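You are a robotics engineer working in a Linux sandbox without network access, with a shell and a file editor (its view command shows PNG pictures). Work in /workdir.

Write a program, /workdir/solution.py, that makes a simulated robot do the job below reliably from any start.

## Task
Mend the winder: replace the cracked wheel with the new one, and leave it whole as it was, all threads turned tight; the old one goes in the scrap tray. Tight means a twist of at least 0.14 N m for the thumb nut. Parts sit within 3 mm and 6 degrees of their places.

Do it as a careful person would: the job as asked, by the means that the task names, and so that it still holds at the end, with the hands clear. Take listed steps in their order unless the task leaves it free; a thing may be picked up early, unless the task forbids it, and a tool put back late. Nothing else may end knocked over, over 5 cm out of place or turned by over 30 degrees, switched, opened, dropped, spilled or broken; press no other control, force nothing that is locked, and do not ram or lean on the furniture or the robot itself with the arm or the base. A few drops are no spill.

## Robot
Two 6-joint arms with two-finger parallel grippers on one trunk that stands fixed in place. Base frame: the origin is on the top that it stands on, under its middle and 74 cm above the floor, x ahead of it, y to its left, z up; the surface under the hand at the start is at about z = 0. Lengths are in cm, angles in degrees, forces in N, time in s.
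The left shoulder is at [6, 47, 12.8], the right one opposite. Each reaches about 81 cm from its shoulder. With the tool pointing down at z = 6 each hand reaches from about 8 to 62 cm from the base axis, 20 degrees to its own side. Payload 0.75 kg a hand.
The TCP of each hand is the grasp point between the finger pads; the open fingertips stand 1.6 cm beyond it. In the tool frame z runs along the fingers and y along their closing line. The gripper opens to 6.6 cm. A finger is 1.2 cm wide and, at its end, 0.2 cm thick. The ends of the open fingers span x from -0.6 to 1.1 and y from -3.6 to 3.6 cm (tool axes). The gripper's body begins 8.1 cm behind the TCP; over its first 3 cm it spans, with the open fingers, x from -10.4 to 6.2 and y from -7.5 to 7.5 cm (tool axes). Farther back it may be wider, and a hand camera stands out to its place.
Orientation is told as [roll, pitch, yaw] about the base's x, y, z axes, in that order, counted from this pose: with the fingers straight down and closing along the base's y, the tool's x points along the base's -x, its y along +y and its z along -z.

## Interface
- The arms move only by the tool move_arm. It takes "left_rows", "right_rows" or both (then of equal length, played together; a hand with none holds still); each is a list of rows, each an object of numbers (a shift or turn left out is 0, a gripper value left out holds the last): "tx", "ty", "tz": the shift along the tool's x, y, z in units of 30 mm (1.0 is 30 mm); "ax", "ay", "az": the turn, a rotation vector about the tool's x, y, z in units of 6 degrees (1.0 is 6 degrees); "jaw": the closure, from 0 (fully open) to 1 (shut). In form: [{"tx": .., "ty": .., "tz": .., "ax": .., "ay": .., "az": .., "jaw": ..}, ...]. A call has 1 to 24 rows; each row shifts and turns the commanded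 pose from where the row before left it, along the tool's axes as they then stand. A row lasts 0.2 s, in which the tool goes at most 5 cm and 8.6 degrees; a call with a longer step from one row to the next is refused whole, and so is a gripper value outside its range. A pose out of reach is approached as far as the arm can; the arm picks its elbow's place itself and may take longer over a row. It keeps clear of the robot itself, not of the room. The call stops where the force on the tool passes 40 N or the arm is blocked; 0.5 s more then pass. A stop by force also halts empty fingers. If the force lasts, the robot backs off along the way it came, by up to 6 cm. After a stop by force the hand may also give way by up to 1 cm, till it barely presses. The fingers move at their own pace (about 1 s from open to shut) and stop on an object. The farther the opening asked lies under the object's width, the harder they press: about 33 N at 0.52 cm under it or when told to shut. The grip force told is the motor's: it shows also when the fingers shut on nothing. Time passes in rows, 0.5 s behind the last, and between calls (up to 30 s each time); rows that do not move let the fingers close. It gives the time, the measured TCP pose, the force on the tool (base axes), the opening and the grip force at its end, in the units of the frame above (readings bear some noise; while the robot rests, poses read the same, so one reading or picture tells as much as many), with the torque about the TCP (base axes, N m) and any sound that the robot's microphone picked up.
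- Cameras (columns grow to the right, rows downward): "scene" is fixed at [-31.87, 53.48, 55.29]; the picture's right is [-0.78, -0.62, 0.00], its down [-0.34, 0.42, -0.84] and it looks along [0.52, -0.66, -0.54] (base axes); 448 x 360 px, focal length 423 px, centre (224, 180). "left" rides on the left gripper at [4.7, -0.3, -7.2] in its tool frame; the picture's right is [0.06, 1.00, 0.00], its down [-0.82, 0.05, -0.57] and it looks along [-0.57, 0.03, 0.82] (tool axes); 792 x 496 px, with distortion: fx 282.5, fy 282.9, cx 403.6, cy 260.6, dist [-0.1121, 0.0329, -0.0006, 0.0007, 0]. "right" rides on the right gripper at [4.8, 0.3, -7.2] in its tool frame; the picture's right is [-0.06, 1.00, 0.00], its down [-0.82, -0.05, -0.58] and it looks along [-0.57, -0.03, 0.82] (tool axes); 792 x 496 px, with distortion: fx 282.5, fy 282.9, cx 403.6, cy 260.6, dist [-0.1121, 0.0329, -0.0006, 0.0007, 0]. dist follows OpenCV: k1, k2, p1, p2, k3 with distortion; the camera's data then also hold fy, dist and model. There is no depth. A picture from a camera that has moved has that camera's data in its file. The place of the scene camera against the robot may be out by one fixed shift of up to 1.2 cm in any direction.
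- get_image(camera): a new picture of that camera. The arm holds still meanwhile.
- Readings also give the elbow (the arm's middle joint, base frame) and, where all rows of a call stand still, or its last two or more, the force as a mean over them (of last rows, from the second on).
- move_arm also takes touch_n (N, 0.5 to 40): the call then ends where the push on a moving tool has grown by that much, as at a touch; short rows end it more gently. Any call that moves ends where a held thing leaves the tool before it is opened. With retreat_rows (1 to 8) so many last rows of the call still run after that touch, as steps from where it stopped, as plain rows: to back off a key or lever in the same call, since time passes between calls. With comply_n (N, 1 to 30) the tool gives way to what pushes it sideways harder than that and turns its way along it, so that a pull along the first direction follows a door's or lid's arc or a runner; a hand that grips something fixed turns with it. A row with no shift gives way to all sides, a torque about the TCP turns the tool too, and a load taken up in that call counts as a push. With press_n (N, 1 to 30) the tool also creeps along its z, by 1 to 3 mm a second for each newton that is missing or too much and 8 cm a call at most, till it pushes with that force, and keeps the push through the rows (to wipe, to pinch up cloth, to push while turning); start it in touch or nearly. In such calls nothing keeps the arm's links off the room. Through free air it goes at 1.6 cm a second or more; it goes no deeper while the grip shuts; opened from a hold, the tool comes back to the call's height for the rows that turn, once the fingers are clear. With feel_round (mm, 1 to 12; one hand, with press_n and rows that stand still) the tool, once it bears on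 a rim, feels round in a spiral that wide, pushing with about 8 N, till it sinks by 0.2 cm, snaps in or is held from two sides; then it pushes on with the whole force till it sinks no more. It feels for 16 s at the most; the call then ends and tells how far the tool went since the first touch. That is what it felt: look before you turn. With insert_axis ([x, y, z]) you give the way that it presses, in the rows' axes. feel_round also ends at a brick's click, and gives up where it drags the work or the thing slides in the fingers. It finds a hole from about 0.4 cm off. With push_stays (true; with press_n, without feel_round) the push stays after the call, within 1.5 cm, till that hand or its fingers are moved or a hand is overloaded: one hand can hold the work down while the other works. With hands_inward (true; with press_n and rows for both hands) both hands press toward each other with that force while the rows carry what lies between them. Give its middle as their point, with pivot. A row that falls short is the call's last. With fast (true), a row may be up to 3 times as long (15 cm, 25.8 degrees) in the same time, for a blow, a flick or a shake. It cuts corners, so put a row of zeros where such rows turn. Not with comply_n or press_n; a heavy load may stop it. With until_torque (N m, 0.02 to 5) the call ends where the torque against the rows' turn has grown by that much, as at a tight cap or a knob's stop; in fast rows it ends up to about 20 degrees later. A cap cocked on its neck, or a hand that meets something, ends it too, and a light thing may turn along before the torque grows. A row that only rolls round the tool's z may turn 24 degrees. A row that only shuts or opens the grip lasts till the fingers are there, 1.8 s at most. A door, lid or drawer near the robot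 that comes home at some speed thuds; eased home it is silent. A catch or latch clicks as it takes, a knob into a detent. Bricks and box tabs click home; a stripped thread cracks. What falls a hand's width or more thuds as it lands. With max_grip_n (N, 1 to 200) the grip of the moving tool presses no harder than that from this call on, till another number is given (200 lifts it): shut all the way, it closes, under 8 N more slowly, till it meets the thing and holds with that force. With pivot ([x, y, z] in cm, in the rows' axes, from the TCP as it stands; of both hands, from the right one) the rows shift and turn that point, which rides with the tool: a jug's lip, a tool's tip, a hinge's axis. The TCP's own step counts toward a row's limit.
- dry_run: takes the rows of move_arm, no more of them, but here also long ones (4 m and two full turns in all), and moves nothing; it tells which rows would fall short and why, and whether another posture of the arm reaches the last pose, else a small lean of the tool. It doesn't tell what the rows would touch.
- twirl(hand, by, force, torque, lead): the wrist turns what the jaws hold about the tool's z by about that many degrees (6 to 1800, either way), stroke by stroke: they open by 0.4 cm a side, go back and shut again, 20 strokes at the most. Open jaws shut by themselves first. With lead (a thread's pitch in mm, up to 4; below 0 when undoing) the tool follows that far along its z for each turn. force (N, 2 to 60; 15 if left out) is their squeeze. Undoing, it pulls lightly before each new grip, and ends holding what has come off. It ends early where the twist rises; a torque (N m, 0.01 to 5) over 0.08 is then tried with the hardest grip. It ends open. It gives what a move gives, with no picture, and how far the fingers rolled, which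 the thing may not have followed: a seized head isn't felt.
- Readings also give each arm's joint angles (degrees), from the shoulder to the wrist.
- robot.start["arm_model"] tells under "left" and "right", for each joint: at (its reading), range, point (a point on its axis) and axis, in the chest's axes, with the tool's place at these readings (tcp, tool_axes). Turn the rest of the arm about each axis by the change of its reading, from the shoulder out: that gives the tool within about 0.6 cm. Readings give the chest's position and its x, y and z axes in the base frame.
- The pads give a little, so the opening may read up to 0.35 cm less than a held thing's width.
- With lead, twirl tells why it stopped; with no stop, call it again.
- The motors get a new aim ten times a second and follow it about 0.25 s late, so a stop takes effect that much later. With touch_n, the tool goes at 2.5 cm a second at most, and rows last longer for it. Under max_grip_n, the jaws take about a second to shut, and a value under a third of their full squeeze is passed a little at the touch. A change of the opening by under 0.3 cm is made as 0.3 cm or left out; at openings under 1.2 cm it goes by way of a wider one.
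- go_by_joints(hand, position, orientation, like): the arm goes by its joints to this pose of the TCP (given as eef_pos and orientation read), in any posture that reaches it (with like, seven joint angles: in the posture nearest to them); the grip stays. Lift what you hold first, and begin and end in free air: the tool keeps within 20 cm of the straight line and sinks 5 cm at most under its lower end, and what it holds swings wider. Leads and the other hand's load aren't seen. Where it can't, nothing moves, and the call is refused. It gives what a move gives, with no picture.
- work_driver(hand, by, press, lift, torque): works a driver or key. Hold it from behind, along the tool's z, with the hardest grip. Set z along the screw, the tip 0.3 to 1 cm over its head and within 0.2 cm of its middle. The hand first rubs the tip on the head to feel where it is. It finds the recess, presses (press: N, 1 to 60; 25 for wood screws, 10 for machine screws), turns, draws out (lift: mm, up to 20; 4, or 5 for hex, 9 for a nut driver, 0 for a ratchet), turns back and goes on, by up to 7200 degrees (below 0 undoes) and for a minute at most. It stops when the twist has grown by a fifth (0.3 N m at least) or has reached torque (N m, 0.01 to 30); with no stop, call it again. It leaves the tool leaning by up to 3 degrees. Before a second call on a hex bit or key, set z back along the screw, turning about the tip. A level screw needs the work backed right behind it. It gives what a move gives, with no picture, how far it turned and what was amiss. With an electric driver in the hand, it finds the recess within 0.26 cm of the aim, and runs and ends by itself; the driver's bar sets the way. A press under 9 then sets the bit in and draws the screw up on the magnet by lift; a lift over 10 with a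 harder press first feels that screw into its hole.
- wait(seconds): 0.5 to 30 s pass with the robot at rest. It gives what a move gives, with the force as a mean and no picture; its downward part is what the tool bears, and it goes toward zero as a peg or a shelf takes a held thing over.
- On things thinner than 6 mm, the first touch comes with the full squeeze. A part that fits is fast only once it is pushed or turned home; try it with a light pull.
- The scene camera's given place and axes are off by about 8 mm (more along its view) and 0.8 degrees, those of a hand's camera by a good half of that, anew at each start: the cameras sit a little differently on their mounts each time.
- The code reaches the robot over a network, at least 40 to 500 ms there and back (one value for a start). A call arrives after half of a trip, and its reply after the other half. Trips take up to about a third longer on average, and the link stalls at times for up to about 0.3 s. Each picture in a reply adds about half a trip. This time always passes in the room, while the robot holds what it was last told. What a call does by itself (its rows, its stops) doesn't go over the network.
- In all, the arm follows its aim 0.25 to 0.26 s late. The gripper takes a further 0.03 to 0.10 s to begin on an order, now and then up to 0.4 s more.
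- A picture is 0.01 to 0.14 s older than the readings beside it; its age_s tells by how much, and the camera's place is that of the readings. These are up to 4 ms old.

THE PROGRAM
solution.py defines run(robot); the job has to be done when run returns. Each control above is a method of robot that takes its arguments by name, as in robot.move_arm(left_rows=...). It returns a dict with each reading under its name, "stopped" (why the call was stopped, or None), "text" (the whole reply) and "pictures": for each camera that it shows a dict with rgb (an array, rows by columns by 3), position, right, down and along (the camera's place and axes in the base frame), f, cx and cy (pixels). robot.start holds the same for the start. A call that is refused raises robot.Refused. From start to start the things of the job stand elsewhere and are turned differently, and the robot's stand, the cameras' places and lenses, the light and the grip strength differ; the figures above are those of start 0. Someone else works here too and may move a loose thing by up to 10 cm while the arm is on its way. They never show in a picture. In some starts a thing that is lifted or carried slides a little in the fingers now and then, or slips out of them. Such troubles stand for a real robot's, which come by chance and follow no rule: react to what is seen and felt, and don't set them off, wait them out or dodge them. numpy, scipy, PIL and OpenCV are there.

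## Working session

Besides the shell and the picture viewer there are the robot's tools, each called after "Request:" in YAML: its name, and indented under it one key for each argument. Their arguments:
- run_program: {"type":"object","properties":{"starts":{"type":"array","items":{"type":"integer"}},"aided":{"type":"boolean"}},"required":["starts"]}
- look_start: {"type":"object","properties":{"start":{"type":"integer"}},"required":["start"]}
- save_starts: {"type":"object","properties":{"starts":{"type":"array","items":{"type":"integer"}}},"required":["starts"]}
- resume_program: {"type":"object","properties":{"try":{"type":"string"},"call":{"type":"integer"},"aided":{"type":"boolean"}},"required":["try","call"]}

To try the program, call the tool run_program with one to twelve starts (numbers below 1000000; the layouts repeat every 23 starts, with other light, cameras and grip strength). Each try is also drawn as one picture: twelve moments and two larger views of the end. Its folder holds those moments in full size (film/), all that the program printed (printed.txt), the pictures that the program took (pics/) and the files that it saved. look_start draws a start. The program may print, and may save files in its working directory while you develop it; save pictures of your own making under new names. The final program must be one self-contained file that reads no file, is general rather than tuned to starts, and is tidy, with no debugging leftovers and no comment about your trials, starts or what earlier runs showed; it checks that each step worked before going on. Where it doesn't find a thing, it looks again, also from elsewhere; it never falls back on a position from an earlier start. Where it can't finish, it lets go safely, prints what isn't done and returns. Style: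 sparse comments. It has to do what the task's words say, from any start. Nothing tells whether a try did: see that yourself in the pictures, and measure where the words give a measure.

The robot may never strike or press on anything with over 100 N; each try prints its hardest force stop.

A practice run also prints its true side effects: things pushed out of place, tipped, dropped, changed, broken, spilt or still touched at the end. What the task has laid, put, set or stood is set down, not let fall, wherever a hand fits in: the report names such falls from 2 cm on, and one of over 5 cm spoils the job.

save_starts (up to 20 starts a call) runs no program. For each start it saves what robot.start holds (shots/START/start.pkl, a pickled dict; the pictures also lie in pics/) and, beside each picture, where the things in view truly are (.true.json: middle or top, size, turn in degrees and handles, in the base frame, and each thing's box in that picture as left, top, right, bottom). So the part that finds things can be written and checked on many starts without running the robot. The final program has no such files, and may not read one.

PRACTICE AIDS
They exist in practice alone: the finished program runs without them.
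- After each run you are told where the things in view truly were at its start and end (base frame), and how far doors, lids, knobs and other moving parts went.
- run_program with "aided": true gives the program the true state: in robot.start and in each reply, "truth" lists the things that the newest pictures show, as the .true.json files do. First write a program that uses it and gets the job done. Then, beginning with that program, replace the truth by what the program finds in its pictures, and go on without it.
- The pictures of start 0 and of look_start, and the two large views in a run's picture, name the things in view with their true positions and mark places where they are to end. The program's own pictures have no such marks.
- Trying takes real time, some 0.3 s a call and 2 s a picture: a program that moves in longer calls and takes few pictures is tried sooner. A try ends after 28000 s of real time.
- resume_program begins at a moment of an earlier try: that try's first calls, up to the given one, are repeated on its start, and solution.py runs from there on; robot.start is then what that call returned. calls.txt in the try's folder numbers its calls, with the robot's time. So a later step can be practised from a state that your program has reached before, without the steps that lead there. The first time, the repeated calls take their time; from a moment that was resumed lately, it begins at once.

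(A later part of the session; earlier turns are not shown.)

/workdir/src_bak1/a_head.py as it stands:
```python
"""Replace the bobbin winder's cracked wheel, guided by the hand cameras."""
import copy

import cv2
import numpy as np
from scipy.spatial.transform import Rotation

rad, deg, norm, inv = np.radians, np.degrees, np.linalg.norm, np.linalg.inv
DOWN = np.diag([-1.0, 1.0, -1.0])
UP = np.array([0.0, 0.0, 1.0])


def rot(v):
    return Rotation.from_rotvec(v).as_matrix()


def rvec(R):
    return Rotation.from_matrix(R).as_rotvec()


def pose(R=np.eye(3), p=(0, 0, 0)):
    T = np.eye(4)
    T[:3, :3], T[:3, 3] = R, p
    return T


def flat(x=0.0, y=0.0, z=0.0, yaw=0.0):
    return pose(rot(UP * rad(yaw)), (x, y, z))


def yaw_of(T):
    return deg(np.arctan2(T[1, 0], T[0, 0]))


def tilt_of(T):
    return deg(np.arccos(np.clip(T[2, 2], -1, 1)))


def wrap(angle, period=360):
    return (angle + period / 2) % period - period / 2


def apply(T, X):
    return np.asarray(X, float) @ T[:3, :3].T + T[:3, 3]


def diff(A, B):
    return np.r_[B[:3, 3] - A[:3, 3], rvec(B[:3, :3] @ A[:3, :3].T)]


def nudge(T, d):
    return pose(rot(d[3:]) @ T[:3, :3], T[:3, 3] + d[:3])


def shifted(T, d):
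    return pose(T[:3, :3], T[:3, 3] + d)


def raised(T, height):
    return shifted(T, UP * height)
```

```bash
cd /workdir; wc -l src/*.py; cat dev/mk.sh; cat src/a_head.py src/d_arm.py
```

```text
   66 src/a_head.py
  292 src/b_edges.py
  104 src/c_shapes.py
  192 src/d_arm.py
  152 src/e_site.py
  145 src/f_plan.py
  107 src/g_eyes.py
  466 src/h_job.py
 1524 total
#!/bin/bash
cd /workdir; cat src/*.py dev/hook.py "$@" > solution.py; python -m py_compile solution.py
"""Replace the bobbin winder's cracked wheel, guided by the hand cameras."""
import copy
from collections import Counter
from itertools import product

import cv2
import numpy as np
from scipy.spatial.transform import Rotation

rad, deg, norm, inv = np.radians, np.degrees, np.linalg.norm, np.linalg.inv
DOWN = np.diag([-1.0, 1.0, -1.0])
UP = np.array([0.0, 0.0, 1.0])


def first(pair):
    return pair[0]


def rot(v):
    return Rotation.from_rotvec(v).as_matrix()


def rvec(R):
    return Rotation.from_matrix(R).as_rotvec()


def pose(R=np.eye(3), p=(0, 0, 0)):
    T = np.eye(4)
    T[:3, :3], T[:3, 3] = R, p
    return T


def flat(x=0.0, y=0.0, z=0.0, yaw=0.0):
    return pose(rot(UP * rad(yaw)), (x, y, z))


def yaw_of(T):
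    return deg(np.arctan2(T[1, 0], T[0, 0]))


def tilt_of(T):
    return deg(np.arccos(np.clip(T[2, 2], -1, 1)))


def wrap(angle, period=360):
    return (angle + period / 2) % period - period / 2


def apply(T, X):
    return np.asarray(X, float) @ T[:3, :3].T + T[:3, 3]


def diff(A, B):
    return np.r_[B[:3, 3] - A[:3, 3], rvec(B[:3, :3] @ A[:3, :3].T)]


def nudge(T, d):
    return pose(rot(d[3:]) @ T[:3, :3], T[:3, 3] + d[:3])


def shifted(T, d):
    return pose(T[:3, :3], T[:3, 3] + d)


def raised(T, height):
    return shifted(T, UP * height)


# ---------------------------------------------------------------- the arms

JOINTS = [0, 1, 3, 4, 5, 6]
SLACK = rad([0.27, 0.72, 0.42, 0.2, 0.22, 0.35])
SWING_LIMIT = rad(76.0)
WRIST = (0, 0, -20)
OPEN = 6.6
LEAST_ROOM = 5.0
FINGERTIPS = np.array([(x, y, 1.6) for x in (-1, 1) for y in (-4, 0, 4)])
UNDERSIDE = np.array([(x, y, -5.5) for x in (-3.5, 3.5) for y in (-7.5, 0, 7.5)]
                     + [(x, y, z) for x, z in ((-10.4, -9.3), (6.2, -6.5)) for y in (-2.3, 2.3)])
ROW = ('tx', 'ty', 'tz', 'ax', 'ay', 'az')


class Arm:
    """One arm. T is the true tool pose: the readings, corrected by joint offsets that the camera measures."""

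    def __init__(self, robot, side):
        self.robot, self.side, self.sign = robot, side, 1 if side == 'left' else -1
        model, chest = robot.start['arm_model'][side], np.array(robot.start['chest position'])
        self.q = self.zero = rad(model['at'])[JOINTS]
        self.limits = rad(model['range'])[JOINTS]
        self.points = np.array(model['point'])[JOINTS] + chest
        self.axes = np.array(model['axis'])[JOINTS]
        self.axes /= norm(self.axes, axis=1)[:, None]
        self.home = pose(Rotation.from_matrix(np.array(model['tool_axes']).T).as_matrix(), model['tcp'] + chest)
        right, along = np.array([0.06 * self.sign, 0.9982, 0]), np.array([-0.574, 0.0345 * self.sign, 0.818])
        self.mount = pose(Rotation.from_matrix(np.c_[right, np.cross(along, right), along]).as_matrix(),
                          (4.745, -0.28 * self.sign, -7.175))
        self.offset = np.zeros(6)
        self.held, self.hold = None, None
        self.room, self.mishaps = LEAST_ROOM, []
        self.read(robot.start)
        self.aim = self.q.copy()

    def chain(self, q):
        """Tool pose and Jacobian at joint angles q."""
        G, axes, points = np.eye(4), [], []
        for axis, point, R in zip(self.axes, self.points, rot(self.axes * (q - self.zero)[:, None])):
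            axes.append(G[:3, :3] @ axis)
            points.append(apply(G, point))
            G = G @ pose(R, point - R @ point)
        T, axes = G @ self.home, np.array(axes)
        return T, np.r_[np.cross(axes, T[:3, 3] - np.array(points)).T, axes.T]

    def solve(self, T, q):
        for _ in range(40):
            F, J = self.chain(q)
            step = np.linalg.solve(J, diff(F, T))
            q = q + step * min(1, 0.4 / max(abs(step).max(), 1e-9))
            if abs(step).max() < 1e-4:
                break
        return q

    def read(self, reply):
        side = self.side
        turn = Rotation.from_euler('xyz', reply[side + '_orientation'], degrees=True).as_matrix()
        self.q = self.solve(pose(turn @ DOWN, reply[side + '_eef_pos']), rad(reply[side + '_joint angles'])[JOINTS])
        self.force, self.torque = np.array(reply[side + '_ft_force']), np.array(reply[side + '_wrist_torque'])
        self.opening, self.squeeze = reply[side + '_opening'], reply[side + '_grip_force']
        self.reply = reply

    @property
    def T(self):
        return self.chain(self.q + self.offset)[0]

    def hull(self):
        return self.held.hull(self.hold) if self.held else FINGERTIPS

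    def load(self):
        return [(self.held.shape, self.T @ self.hold)] if self.held else []

    def swing(self, T):
        wrist = apply(T, WRIST) - self.points[1]
        return np.arctan2(-self.sign * wrist[1], wrist[0])

    def heading(self, T, R):
        """The yaw of the attitude R, counted from the middle of the wrist's range at T."""
        middle = -self.sign * deg(self.swing(T))
        return middle + wrap(yaw_of(R @ DOWN) - middle)

    def stretch(self, T):
        return norm(apply(T, WRIST) - self.points[1])

    def reaches(self, T, margin):
        """Whether the tool can be at T with a margin, clear of the arm's foot, the upper arm leaning outward by room at most."""
        swing = self.swing(T)
        roll = wrap(deg(swing) + self.sign * yaw_of(T @ pose(DOWN)))
        if not 19 < self.stretch(T) < 59 or swing - self.offset[0] > SWING_LIMIT - rad(margin) or abs(roll) > 160:
            return False
        q = self.solve(T, np.r_[swing, rad([0, 80, 0, 100, roll])])
        inside = (abs(q - self.offset - self.limits.mean(1)) < np.diff(self.limits)[:, 0] / 2 - rad(3)).all()
        outward = -30 * np.sin(q[1]) * np.sin(q[0])
        if not (inside and q[4] > rad(15) and abs(q[3]) < rad(80) and outward < self.room - 0.7 * margin):
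            return False
        X = apply(self.chain(q - self.offset)[0], np.r_[UNDERSIDE, FINGERTIPS]) - self.points[0]
        return (norm(X[:, :2], axis=1) + np.maximum(0, X[:, 2] - 0.5)).min() > 11.4 + 0.5 * margin

    def route(self, start, goal, step):
        """Poses on a straight line from start to goal, rolling the way that the wrist allows."""
        ends = []
        for T in (start, goal):
            tilt = np.cross(T[:3, 2], UP)
            tilt *= np.arccos(min(1, -T[2, 2])) / max(norm(tilt), 1e-9)
            ends.append(np.r_[T[:3, 3], tilt, rad(self.heading(T, rot(-tilt) @ T[:3, :3]))])
        d = ends[1] - ends[0]
        n = int(max(1, np.ceil(norm(d[:3]) / step), np.ceil(deg(norm(d[3:])) / 7)))
        return [pose(rot(v[3:6]) @ rot(UP * v[6]) @ DOWN, v[:3]) for v in np.linspace(ends[0], ends[1], n + 1)[1:]]

    def rows(self, aims):
        rows, last = [], self.chain(self.aim)[0]
        for aim in aims:
            T = self.chain(aim)[0]
            step = inv(last) @ T
            rows.append(dict(zip(ROW, map(float, np.r_[step[:3, 3] / 3, deg(rvec(step[:3, :3])) / 6]))))
            last = T
        return rows

    def send(self, rows, **options):
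        self.read(self.robot.move_arm(**{self.side + '_rows': rows}, **options))
        return bool(self.reply['stopped']) or 'out of reach' in self.reply['text']

    def follow(self, poses, free=True, **options):
        """Go through true poses, leading each joint by its frictional slack. False if the move was cut short."""
        q, aims, lead = self.q, [self.aim], np.zeros(6)
        for T in poses:
            before, q = q, self.solve(T, q + self.offset) - self.offset
            lead = np.clip(lead + (q - before) / rad(0.12), -1, 1)
            aim = q + lead * SLACK
            d = diff(self.chain(aims[-1])[0], self.chain(aim)[0])
            n = 1 + int(max(norm(d[:3]) / 4.7, deg(norm(d[3:])) / 8.3))
            aims += list(np.linspace(aims[-1], aim, n + 1)[1:])
        aims = aims[1:]
        for k in range(0, len(aims), 24):
            if self.send(self.rows(aims[k:k + 24]), **options):
                self.aim = self.q.copy()
                return False
            self.aim = aims[k:k + 24][-1]
        if free:
            lag = self.aim - self.q
            miss = np.where(abs(lead) == 1, lag - lead * SLACK, lag - np.clip(lag, -SLACK, SLACK))
            self.aim = self.aim - 0.5 * miss - 0.5 * (miss - np.clip(miss, -rad(0.4), rad(0.4)))
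        return True

    def move(self, T, step=3.0, **options):
        return self.follow(self.route(self.T, T, step), **options)

    def lift(self, height, step=1.0, **options):
        return self.move(raised(self.T, height), step, **options)

    def roll(self, angle, **options):
        """Turn the wrist alone, counter-clockwise seen from above."""
        n = min(24, 1 + int(abs(angle) / 7))
        stopped = self.send([dict(az=-angle / n / 6)] * n, **options)
        self.aim = self.q.copy() if stopped else self.aim + np.eye(6)[5] * self.sign * rad(angle)
        return not stopped

    def settle(self, T, within=0.07, tries=6, point=(0, 0, 0)):
        for _ in range(tries):
            e = apply(T, point) - apply(self.T, point)
            if norm(e * (1, 1, 0.5)) < within and deg(norm(diff(self.T, T)[3:])) < 1:
                return True
            self.move(T)
        return False

    def jaws(self, opening, newtons=200):
        self.send([dict(jaw=float(np.clip(1 - opening / OPEN, 0, 1)))], max_grip_n=newtons)

    def look(self):
        view = View(self.robot.get_image(camera=self.side)['pictures'][self.side], self.T @ self.mount)
        mask_fingers(view, self.T, self.opening)
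        view.arm, view.q = self, self.q
        return view

    def camera(self, q):
        return self.chain(q + self.offset)[0] @ self.mount

    def calibrate(self, pic):
        """Find the camera's true mount from the outline of the fingers."""
        view, shape, cov = View(pic, self.mount), finger_shape(self.opening), spread(0.6, 0.6, self.mount[:3, 3])
        guesses = [pose(p=self.mount[:3, :3] @ (a, b, c)) for a in (-0.4, 0.4) for b in (-0.4, 0.4) for c in (-1, 0, 1)]
        best = max((fit_shape(view, shape, T, cov, (), (24, 16, 10, 6, 4, 2, 2), np.eye(4)) for T in guesses), key=lambda f: f.count)
        if best.support > 0.6:
            self.mount = inv(best.T) @ self.mount
        return best.support > 0.6


def hand(point, yaw, lean=0.0, side=0.0):
    """Tool pose with the fingers down and closing across the direction yaw; the wrist leans toward yaw."""
    return pose(rot(UP * rad(yaw)) @ rot((0, rad(lean), 0)) @ rot((rad(side), 0, 0)) @ DOWN, point)
```

```bash
cd /workdir; cat src/h_job.py
```

```text
# ---------------------------------------------------------------- the job

PITCH = 0.125
SHORT_TURN = 30
SNUG, TIGHT = 0.06, 0.18
LIGHT_GRIP, CARRYING_GRIP, HARD_GRIP = 15, 25, 200
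TRIES = 7
LOOKOUTS = [(16, 0), (13, 22), (13, -22), (27, 33), (27, -33), (5, 28), (5, -28), (26, 12), (26, -12)]


class Job:
    def __init__(self, robot):
        self.robot = robot
        self.arms = [Arm(robot, 'left'), Arm(robot, 'right')]
        self.site = Site(self.arms)
        self.nut = Part('thumb nut', nut_shape(), 1.4, seat=6.3, rest=7.0, depth=0.4, width=2.72, pad=0)
        self.crank = Part('crank', crank_shape(), 6.2, 360, 5.3, depth=0.25, width=2.53,
                          turns=[end + turn for end in (0, 180) for turn in (0, -12, 12, -24, 24)])
        self.bridge = Part('bearing bridge', bridge_shape(), 6.7, 180, 3.6, entry=5.3, depth=0.2, width=4.13, turns=(90, -90))
        self.old = Part('cracked wheel', wheel_shape(ANY, BRASS), 4.2, seat=1.8, depth=2.1, width=2.72)
        self.new = Part('new wheel', wheel_shape(DARK, STEEL), 4.2, seat=1.8, depth=2.1, width=2.72)
        self.tray = Part('scrap tray', tray_shape(), 8.8, 90)
        self.eyes = Eyes(self.site, [self.nut, self.crank, self.bridge, self.old, self.new, self.tray])
        for part in (self.old, self.bridge, self.crank, self.nut):
            self.eyes.mounted[part], part.seen = flat(z=part.seat), True
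        self.busy, self.tight, self.checked = None, False, False

    # ---- moving about

    def go(self, arm, poses, **options):
        done = arm.follow(poses, **options)
        self.check_hold(arm)
        ensure(done, f'the {arm.side} arm was stopped: {arm.reply["stopped"] or "out of reach"}')

    def check_hold(self, arm):
        part = arm.held
        if part and (arm.opening < part.width - 0.7 or arm.squeeze < 3):
            part.T, part.seen, arm.held = arm.T @ arm.hold, False, None
            raise Miss(f'the {part.name} slipped out')

    def rise(self, arm):
        top = self.site.aloft(arm.T, arm.hull())
        if top[2, 3] > arm.T[2, 3] + 0.8:
            self.go(arm, arm.route(arm.T, top, 1.0 if arm.held else 1.5))

    def travel(self, arm, goal):
        """Go to goal, or to straight above it if it is low."""
        if self.busy not in (None, arm):
            self.rest(self.busy)
        self.busy = arm
        self.rise(arm)
        self.go(arm, plan_path(self.site, arm, arm.T, self.site.aloft(goal, arm.hull())))

    def rest(self, arm):
        self.travel(arm, hand((27, 35 * arm.sign, 24), 0, 10))
        self.busy = None

    def lower(self, arm, T, floor, newtons):
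        """Go down toward T till the tool is borne. A touch above the height floor counts only if it stays."""
        for _ in range(5):
            before = arm.T[2, 3]
            done = arm.move(T, 0.4, free=False, touch_n=newtons)
            self.check_hold(arm)
            if done or arm.T[2, 3] < floor or arm.T[2, 3] > before - 0.2:
                break
        return not done

    # ---- looking

    def survey(self):
        site, views = self.site, []
        for arm in self.arms:
            calibrated = arm.calibrate(self.robot.start['pictures'][arm.side])
            self.rest(arm)
            if not calibrated:
                arm.calibrate(self.robot.get_image(camera=arm.side)['pictures'][arm.side])
            views.append(arm.look())
        for arm in self.arms:
            self.travel(arm, hand((20, 20 * arm.sign, 25), 0, 22))
            views.append(arm.look())
            views.append(self.find_winder(arm))
        for view in views:
            view.C = view.arm.camera(view.q)
        for view in views[3::2]:
            site.learn_wood(view)
        for view in views[::-1]:
            site.map_table(view)
        site.find_walls()
        site.find_leaflet([views[k] for k in (0, 1, 2, 4)])
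        for part in (self.new, self.tray):
            any(self.eyes.search(view, part, (14, 24 * view.arm.sign), 22, False) for view in views[2::2] + views[:2])
        site.chart(self.eyes.outlines())

    def find_winder(self, arm):
        x, y = (16, 2 * arm.sign) if self.site.W is None else self.site.W[:2, 3]
        for dx, dy in ((0, 0), (0, 8), (6, 4), (-4, 10), (8, 14)):
            T = lookout(self.site, arm, (x + dx, y + dy * arm.sign))
            if T is not None:
                self.travel(arm, T)
                view = arm.look()
                if self.eyes.winder(view):
                    return view
        raise Miss('the winder is not found')

    def look_over(self, point):
        """Bring a camera over the point; gives its arm, or None if it can't get there."""
        arm = self.busy if self.busy and abs(point[1]) < 6 else self.arms[int(point[1] < 0)]
        T = lookout(self.site, arm, point)
        if T is not None:
            self.travel(arm, T)
            return arm
        return None

    def find(self, part):
        last = (16, 0) if part.T is None else tuple(part.T[:2, 3])
        for point in sorted(LOOKOUTS + [last], key=lambda p: norm(np.subtract(p, last))):
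            if arm := self.look_over(point):
                view = arm.look()
                if norm(point - self.site.W[:2, 3]) < 12:
                    self.eyes.winder(view)
                if self.eyes.search(view, part, point, 20):
                    return
        raise Miss(f'the {part.name} is not found')

    def watch(self, arm, at_work=True):
        """Measure the held part and the winder."""
        view = arm.look()
        if arm.held:
            self.eyes.in_hand(view)
        if not self.eyes.winder(view):
            self.find_winder(arm)
            ensure(not at_work, 'the winder was not where it had been')
        return view

    def sight(self, arm, part):
        """Measure a thing's place; gives how far that is from where it was thought to be."""
        before = self.eyes.where(part)
        view = self.watch(arm) if part in self.eyes.mounted else arm.look()
        part.T = self.eyes.where(part)
        part.seen = self.eyes.refit(view, part) or self.eyes.search(view, part, part.T[:, 3], 12)
        ensure(part.seen, f'the {part.name} is not where it was')
        return apart(before, part.T)

    # ---- picking and placing

    def parking(self, arm, part):
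        self.site.chart(self.eyes.outlines(part))
        return self.site.parking(arm, part.footprint())

    def close_in(self, arm, part, G):
        """Bring the open fingers down round the part to the grip G; False if the part has moved."""
        over = flat(z=HOVER) @ G
        self.travel(arm, self.eyes.where(part) @ over)
        arm.jaws(part.gap)
        if self.sight(arm, part) > 1.5 or effort(self.site, arm, part.T @ G, part.hull(inv(G)), 0.5) == np.inf:
            return False
        self.go(arm, arm.route(arm.T, part.T @ over, 1.5))
        if self.sight(arm, part) > 1:
            return False
        T = part.T @ G
        arm.settle(part.T @ over, 0.1, 3)
        self.lower(arm, T, T[2, 3] + 0.2, 10)
        ensure(arm.T[2, 3] < T[2, 3] + 0.5, f'the fingers met something over the {part.name}')
        arm.settle(T, 0.1, 3)
        return True

    def shut(self, arm, part, newtons):
        arm.jaws(0, newtons)
        ensure(-0.45 < arm.opening - part.width < 0.3, f'the fingers did not close on the {part.name}')

    def take(self, arm, part, gripped_at):
        hold = inv(gripped_at) @ self.eyes.where(part)
        arm.held, arm.hold = part, shifted(hold, (0, -apply(hold, UP * (part.depth + 0.4))[1], 0))
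        self.eyes.mounted.pop(part, None)
        part.seen = False
        self.rise(arm)
        self.eyes.in_hand(arm.look())

    def pick(self, part, goals):
        """Take the part in a grip that suits one of goals(arm), moving it to a better place first if there is none."""
        for _ in range(5):
            T = self.eyes.where(part)
            direct, G = plan_grip(self.site, part, T, goals)
            arm, G = (direct, G) if direct else plan_grip(self.site, part, T, lambda arm: self.parking(arm, part))
            ensure(arm, f'no arm can take the {part.name}')
            if self.close_in(arm, part, G):
                self.shut(arm, part, CARRYING_GRIP)
                self.take(arm, part, arm.T)
                if direct:
                    return arm
                self.park(arm)
        raise Miss(f'the {part.name} could not be picked up')

    def choose(self, arm, places):
        cost, place = easiest(self.site, arm, arm.held, inv(arm.hold), places, 0.5)
        ensure(cost < np.inf, f'the {arm.held.name} cannot be placed as it is held')
        return place

    def release(self, arm):
        part, T = arm.held, arm.T @ arm.hold
        arm.jaws(part.gap)
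        arm.held = None
        self.eyes.note(part, T)
        self.go(arm, arm.route(arm.T, raised(arm.T, 3.5), 1.0))
        self.sight(arm, part)

    def set_down(self, arm, place):
        T = place @ inv(arm.hold)
        self.go(arm, arm.route(arm.T, raised(T, 4), 1.5))
        touched = self.lower(arm, raised(T, -1.5), T[2, 3] + 0.5, 6)
        ensure(touched and arm.T[2, 3] < T[2, 3] + 1.1, f'the {arm.held.name} found no clear place to lie on')
        self.release(arm)

    def carry(self, arm, place):
        self.travel(arm, place @ inv(arm.hold))
        view = arm.look()
        self.eyes.in_hand(view)
        self.eyes.map_table(view)

    def park(self, arm):
        for _ in range(4):
            place = self.choose(arm, self.parking(arm, arm.held))
            self.carry(arm, place)
            if self.site.space(apply(place, arm.held.footprint())).min() > 0.7:
                return self.set_down(arm, self.choose(arm, [(0, place)]))
        raise Miss(f'there is no room for the {arm.held.name}')

    def draw_near(self, arm, T):
        """Stop beside T, where the held part does not hide what lies under it."""
        way = (arm.T[:3, 3] - T[:3, 3]) * (0.3, 1, 0)
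        if norm(way) > 4:
            self.travel(arm, shifted(self.site.aloft(T, arm.hull(), 8), way * 10 / norm(way)))

    def tray_places(self, arm=None):
        return spins(flat(*self.tray.T[:2, 3], 0.4))

    def scrap(self, arm):
        for _ in range(3):
            self.draw_near(arm, self.choose(arm, self.tray_places()) @ inv(arm.hold))
            if self.sight(arm, self.tray) < 3:
                break
        place = self.choose(arm, self.tray_places())
        self.carry(arm, place)
        self.set_down(arm, place)

    def seats(self, part):
        return part.alike(self.site.W @ flat(z=part.rest))

    def offer(self, arm, over):
        """Hold the part at the pose over, in the winder's frame."""
        for _ in range(4):
            arm.settle(self.site.W @ over @ inv(arm.hold), 0.06, 4, arm.hold[:3, 3])
            self.watch(arm)
            if apart(self.site.W @ over, arm.T @ arm.hold) < 0.09:
                break

    def mount(self, arm):
        """Lower the held part over the axle, and let go once it is seen to be down."""
        part, site = arm.held, self.site
        seat, above = inv(site.W) @ self.choose(arm, self.seats(part)), part.entry + 0.5 - part.rest
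        self.draw_near(arm, site.W @ seat @ inv(arm.hold))
        self.watch(arm, False)
        self.travel(arm, site.W @ seat @ inv(arm.hold))
        self.watch(arm)
        for aside in ((0, 0), (0, 0), (0.12, 0), (-0.06, 0.1), (-0.06, -0.1)):
            if effort(site, arm, site.W @ seat @ inv(arm.hold), arm.hull(), 0.1) == np.inf:
                seat = inv(site.W) @ self.choose(arm, self.seats(part))
            self.offer(arm, flat(*aside, above) @ seat)
            T = site.W @ flat(*aside) @ seat @ inv(arm.hold)
            self.lower(arm, raised(T, -0.8), T[2, 3] + 0.2, 7)
            self.eyes.in_hand(arm.look())
            if (arm.T @ arm.hold)[2, 3] < part.rest + 0.35:
                return self.release(arm)
            self.go(arm, arm.route(arm.T, raised(site.W @ seat @ inv(arm.hold), above), 0.5))
        raise Miss(f'the {part.name} does not go on')

    # ---- the nut

    def nut_height(self):
        return self.eyes.mounted[self.nut][2, 3] if self.nut in self.eyes.mounted else np.inf

    def nut_pose(self, yaw, lean):
        return flat(*self.site.W[:2, 3], self.nut_height(), yaw) @ self.nut.grip(0, lean)

    def swing(self, arm, lean, goal, **options):
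        """Turn the hand about the axle to the yaw goal; False if the nut's twist stopped it."""
        yaw = arm.heading(arm.T, arm.T[:3, :3])
        if lean:
            yaws = np.linspace(yaw, goal, int(abs(goal - yaw) / 7) + 2)[1:]
            done = arm.follow([self.nut_pose(yaw, lean) for yaw in yaws], free=arm.squeeze < 3, **options)
        else:
            done = arm.roll(goal - yaw, **options)
        ensure(done or 'torque' in str(arm.reply['stopped']), 'the hand was stopped at the nut')
        return done

    def stroke(self, arm, lean, start, end, newtons, **options):
        """Take a new grip on the nut at the yaw start and turn it to end; False if its twist stopped the hand."""
        nut = self.nut
        arm.jaws(nut.gap)
        self.swing(arm, lean, start)
        self.sight(arm, nut)
        ensure(nut in self.eyes.mounted, 'the nut is not on the axle')
        ensure(apart(arm.T, self.nut_pose(start, lean)) < 1, 'the hand has caught on something')
        arm.settle(self.nut_pose(start, lean), 0.08, 3)
        self.shut(arm, nut, newtons)
        done = self.swing(arm, lean, end, **options)
        ensure(arm.opening > nut.width - 0.45, 'the fingers came off the nut')
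        return done

    def reach_nut(self, arm, lean, yaw):
        ensure(self.close_in(arm, self.nut, inv(self.eyes.where(self.nut)) @ self.nut_pose(yaw, lean)), 'the nut has moved')

    def comes_up(self, arm, drag):
        """Pull lightly at the held nut; drag is the force that a free lift shows."""
        T = arm.T
        for newtons in (3.5, 5.5):
            arm.lift(0.8, free=False)
            if arm.force[2] < drag - newtons:
                arm.move(T, free=False)
                return False
        return True

    def unscrew(self):
        nut, self.tight = self.nut, False
        arm, lean, start, end = plan_strokes(self.site, nut)
        self.reach_nut(arm, lean, end)
        arm.lift(0.8)
        drag, free = arm.force[2], False
        for _ in range(int(9 * 360 / (end - start)) + 12):
            if not free:
                self.stroke(arm, lean, start, start + SHORT_TURN, HARD_GRIP)
            free = self.stroke(arm, lean, start, end, LIGHT_GRIP, until_torque=SNUG)
            T, height = arm.T, self.nut_height() + PITCH * (end - start) / 360
            if free and height > nut.rest - 0.05 and self.comes_up(arm, drag):
                self.shut(arm, nut, CARRYING_GRIP)
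                self.take(arm, nut, T)
                return arm
        raise Miss('the nut does not come off')

    def screw_on(self, nut):
        arm, lean, end, start = plan_strokes(self.site, nut)
        self.reach_nut(arm, lean, start)
        for _ in range(int(9 * 360 / (start - end)) + 12):
            if not (self.stroke(arm, lean, start, end, LIGHT_GRIP, until_torque=SNUG)
                    or self.stroke(arm, lean, start, start - SHORT_TURN, HARD_GRIP, until_torque=TIGHT)):
                break
        else:
            raise Miss('the nut does not get tight')
        binds = self.nut_height() > nut.seat + 0.4
        if not binds:
            # After a stop on torque the hand springs back a little, so the last stroke runs through.
            self.tight = self.stroke(arm, lean, start, start - SHORT_TURN, HARD_GRIP)
        arm.jaws(nut.gap)
        self.go(arm, arm.route(arm.T, raised(arm.T, 3.5), 1.0))
        if binds:
            print('The nut binds above its seat; taking it off again.')
            self.take_off(nut)

    # ---- the steps

    def parked(self, part):
        return part not in self.eyes.mounted and abs(apply(inv(self.site.W @ flat(3)), part.T[:3, 3])[:2] / (10, 7)).max() > 1.2

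    def scrapped(self, part):
        return part not in self.eyes.mounted and abs(apply(inv(self.tray.T), part.T[:3, 3])).max() < 2.6

    def seated(self, part):
        if part not in self.eyes.mounted:
            return False
        T = self.eyes.mounted[part]
        if part is self.nut:
            return self.tight
        return norm(T[:3, 3] - UP * part.seat) < 0.3 and tilt_of(T) < 5 and not (part.period and abs(wrap(yaw_of(T), part.period)) > 5)

    def take_off(self, part):
        if part is self.nut and part in self.eyes.mounted:
            self.park(self.unscrew())
        else:
            self.park(self.pick(part, lambda arm: self.parking(arm, part)))

    def throw_out(self, part):
        self.scrap(self.pick(part, self.tray_places))

    def put_on(self, part):
        self.mount(self.pick(part, lambda arm: self.seats(part)))

    def inspect(self, part):
        """Look once more at what may have shifted since it was placed."""
        self.find_winder(self.busy)
        self.sight(self.busy, self.crank)
        if arm := self.look_over(self.tray.T[:2, 3]):
            self.sight(arm, self.tray)
            self.sight(arm, part)
        self.checked = True

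    def let_go(self, arm):
        """Put the held part down on free table by feel alone."""
        part = arm.held
        for _, place in self.parking(arm, part):
            T = shifted(arm.T, place[:3, 3] - (arm.T @ arm.hold)[:3, 3])
            if effort(self.site, arm, raised(T, 1), arm.hull(), 0.2) < np.inf:
                self.travel(arm, T)
                break
        self.lower(arm, raised(arm.T, -apply(arm.T, arm.hull())[:, 2].min() - 1.5), 0, 6)
        part.T, arm.held = arm.T @ arm.hold, None

    def recover(self):
        """Back to empty hands, clear of everything."""
        for arm in self.arms:
            for put_down in (self.park, self.park, self.let_go, self.let_go):
                try:
                    if arm.held:
                        put_down(arm)
                    if arm is self.busy:
                        arm.jaws(min(max(arm.opening + 1, 4.2), OPEN))
                        self.rise(arm)
                    break
                except (Miss, self.robot.Refused) as trouble:
                    print('While clearing up:', trouble)

    def next_step(self):
        """What is to be done next, and with which part; None once the job is done."""
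        stack = [self.new, self.bridge, self.crank, self.nut]
        for part in stack[::-1] + [self.old]:
            if not part.seen and part.T is not None:
                return self.find, part
        sound = 0 if self.old in self.eyes.mounted else [self.seated(part) for part in stack + [self.tray]].index(False)
        for part in stack[:sound:-1]:
            if not self.parked(part):
                return self.take_off, part
        for part in (self.tray, self.new):
            if not part.seen:
                return self.find, part
        if not self.scrapped(self.old):
            return self.throw_out, self.old
        if sound == len(stack):
            return None if self.checked else (self.inspect, self.old)
        part = stack[sound]
        return (self.screw_on if part is self.nut and self.nut_height() < part.rest + 0.4 else self.put_on), part

    def mend(self):
        self.survey()
        tries = Counter()
        while step := self.next_step():
            (action, part), self.checked = step, False
            tries[step] += 1
            ensure(tries[step] <= TRIES, f'the {part.name} could not be brought to its place')
            try:
                action(part)
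            except (Miss, self.robot.Refused) as trouble:
                print('Trying again:', trouble)
                self.busy.mishaps.append(self.busy.T)
                self.recover()
        self.rest(self.busy)


def run(robot):
    job = Job(robot)
    try:
        job.mend()
        print('The winder is mended and the cracked wheel is in the scrap tray.')
    except (Miss, robot.Refused) as trouble:
        print('Not done:', trouble)
        job.recover()
```

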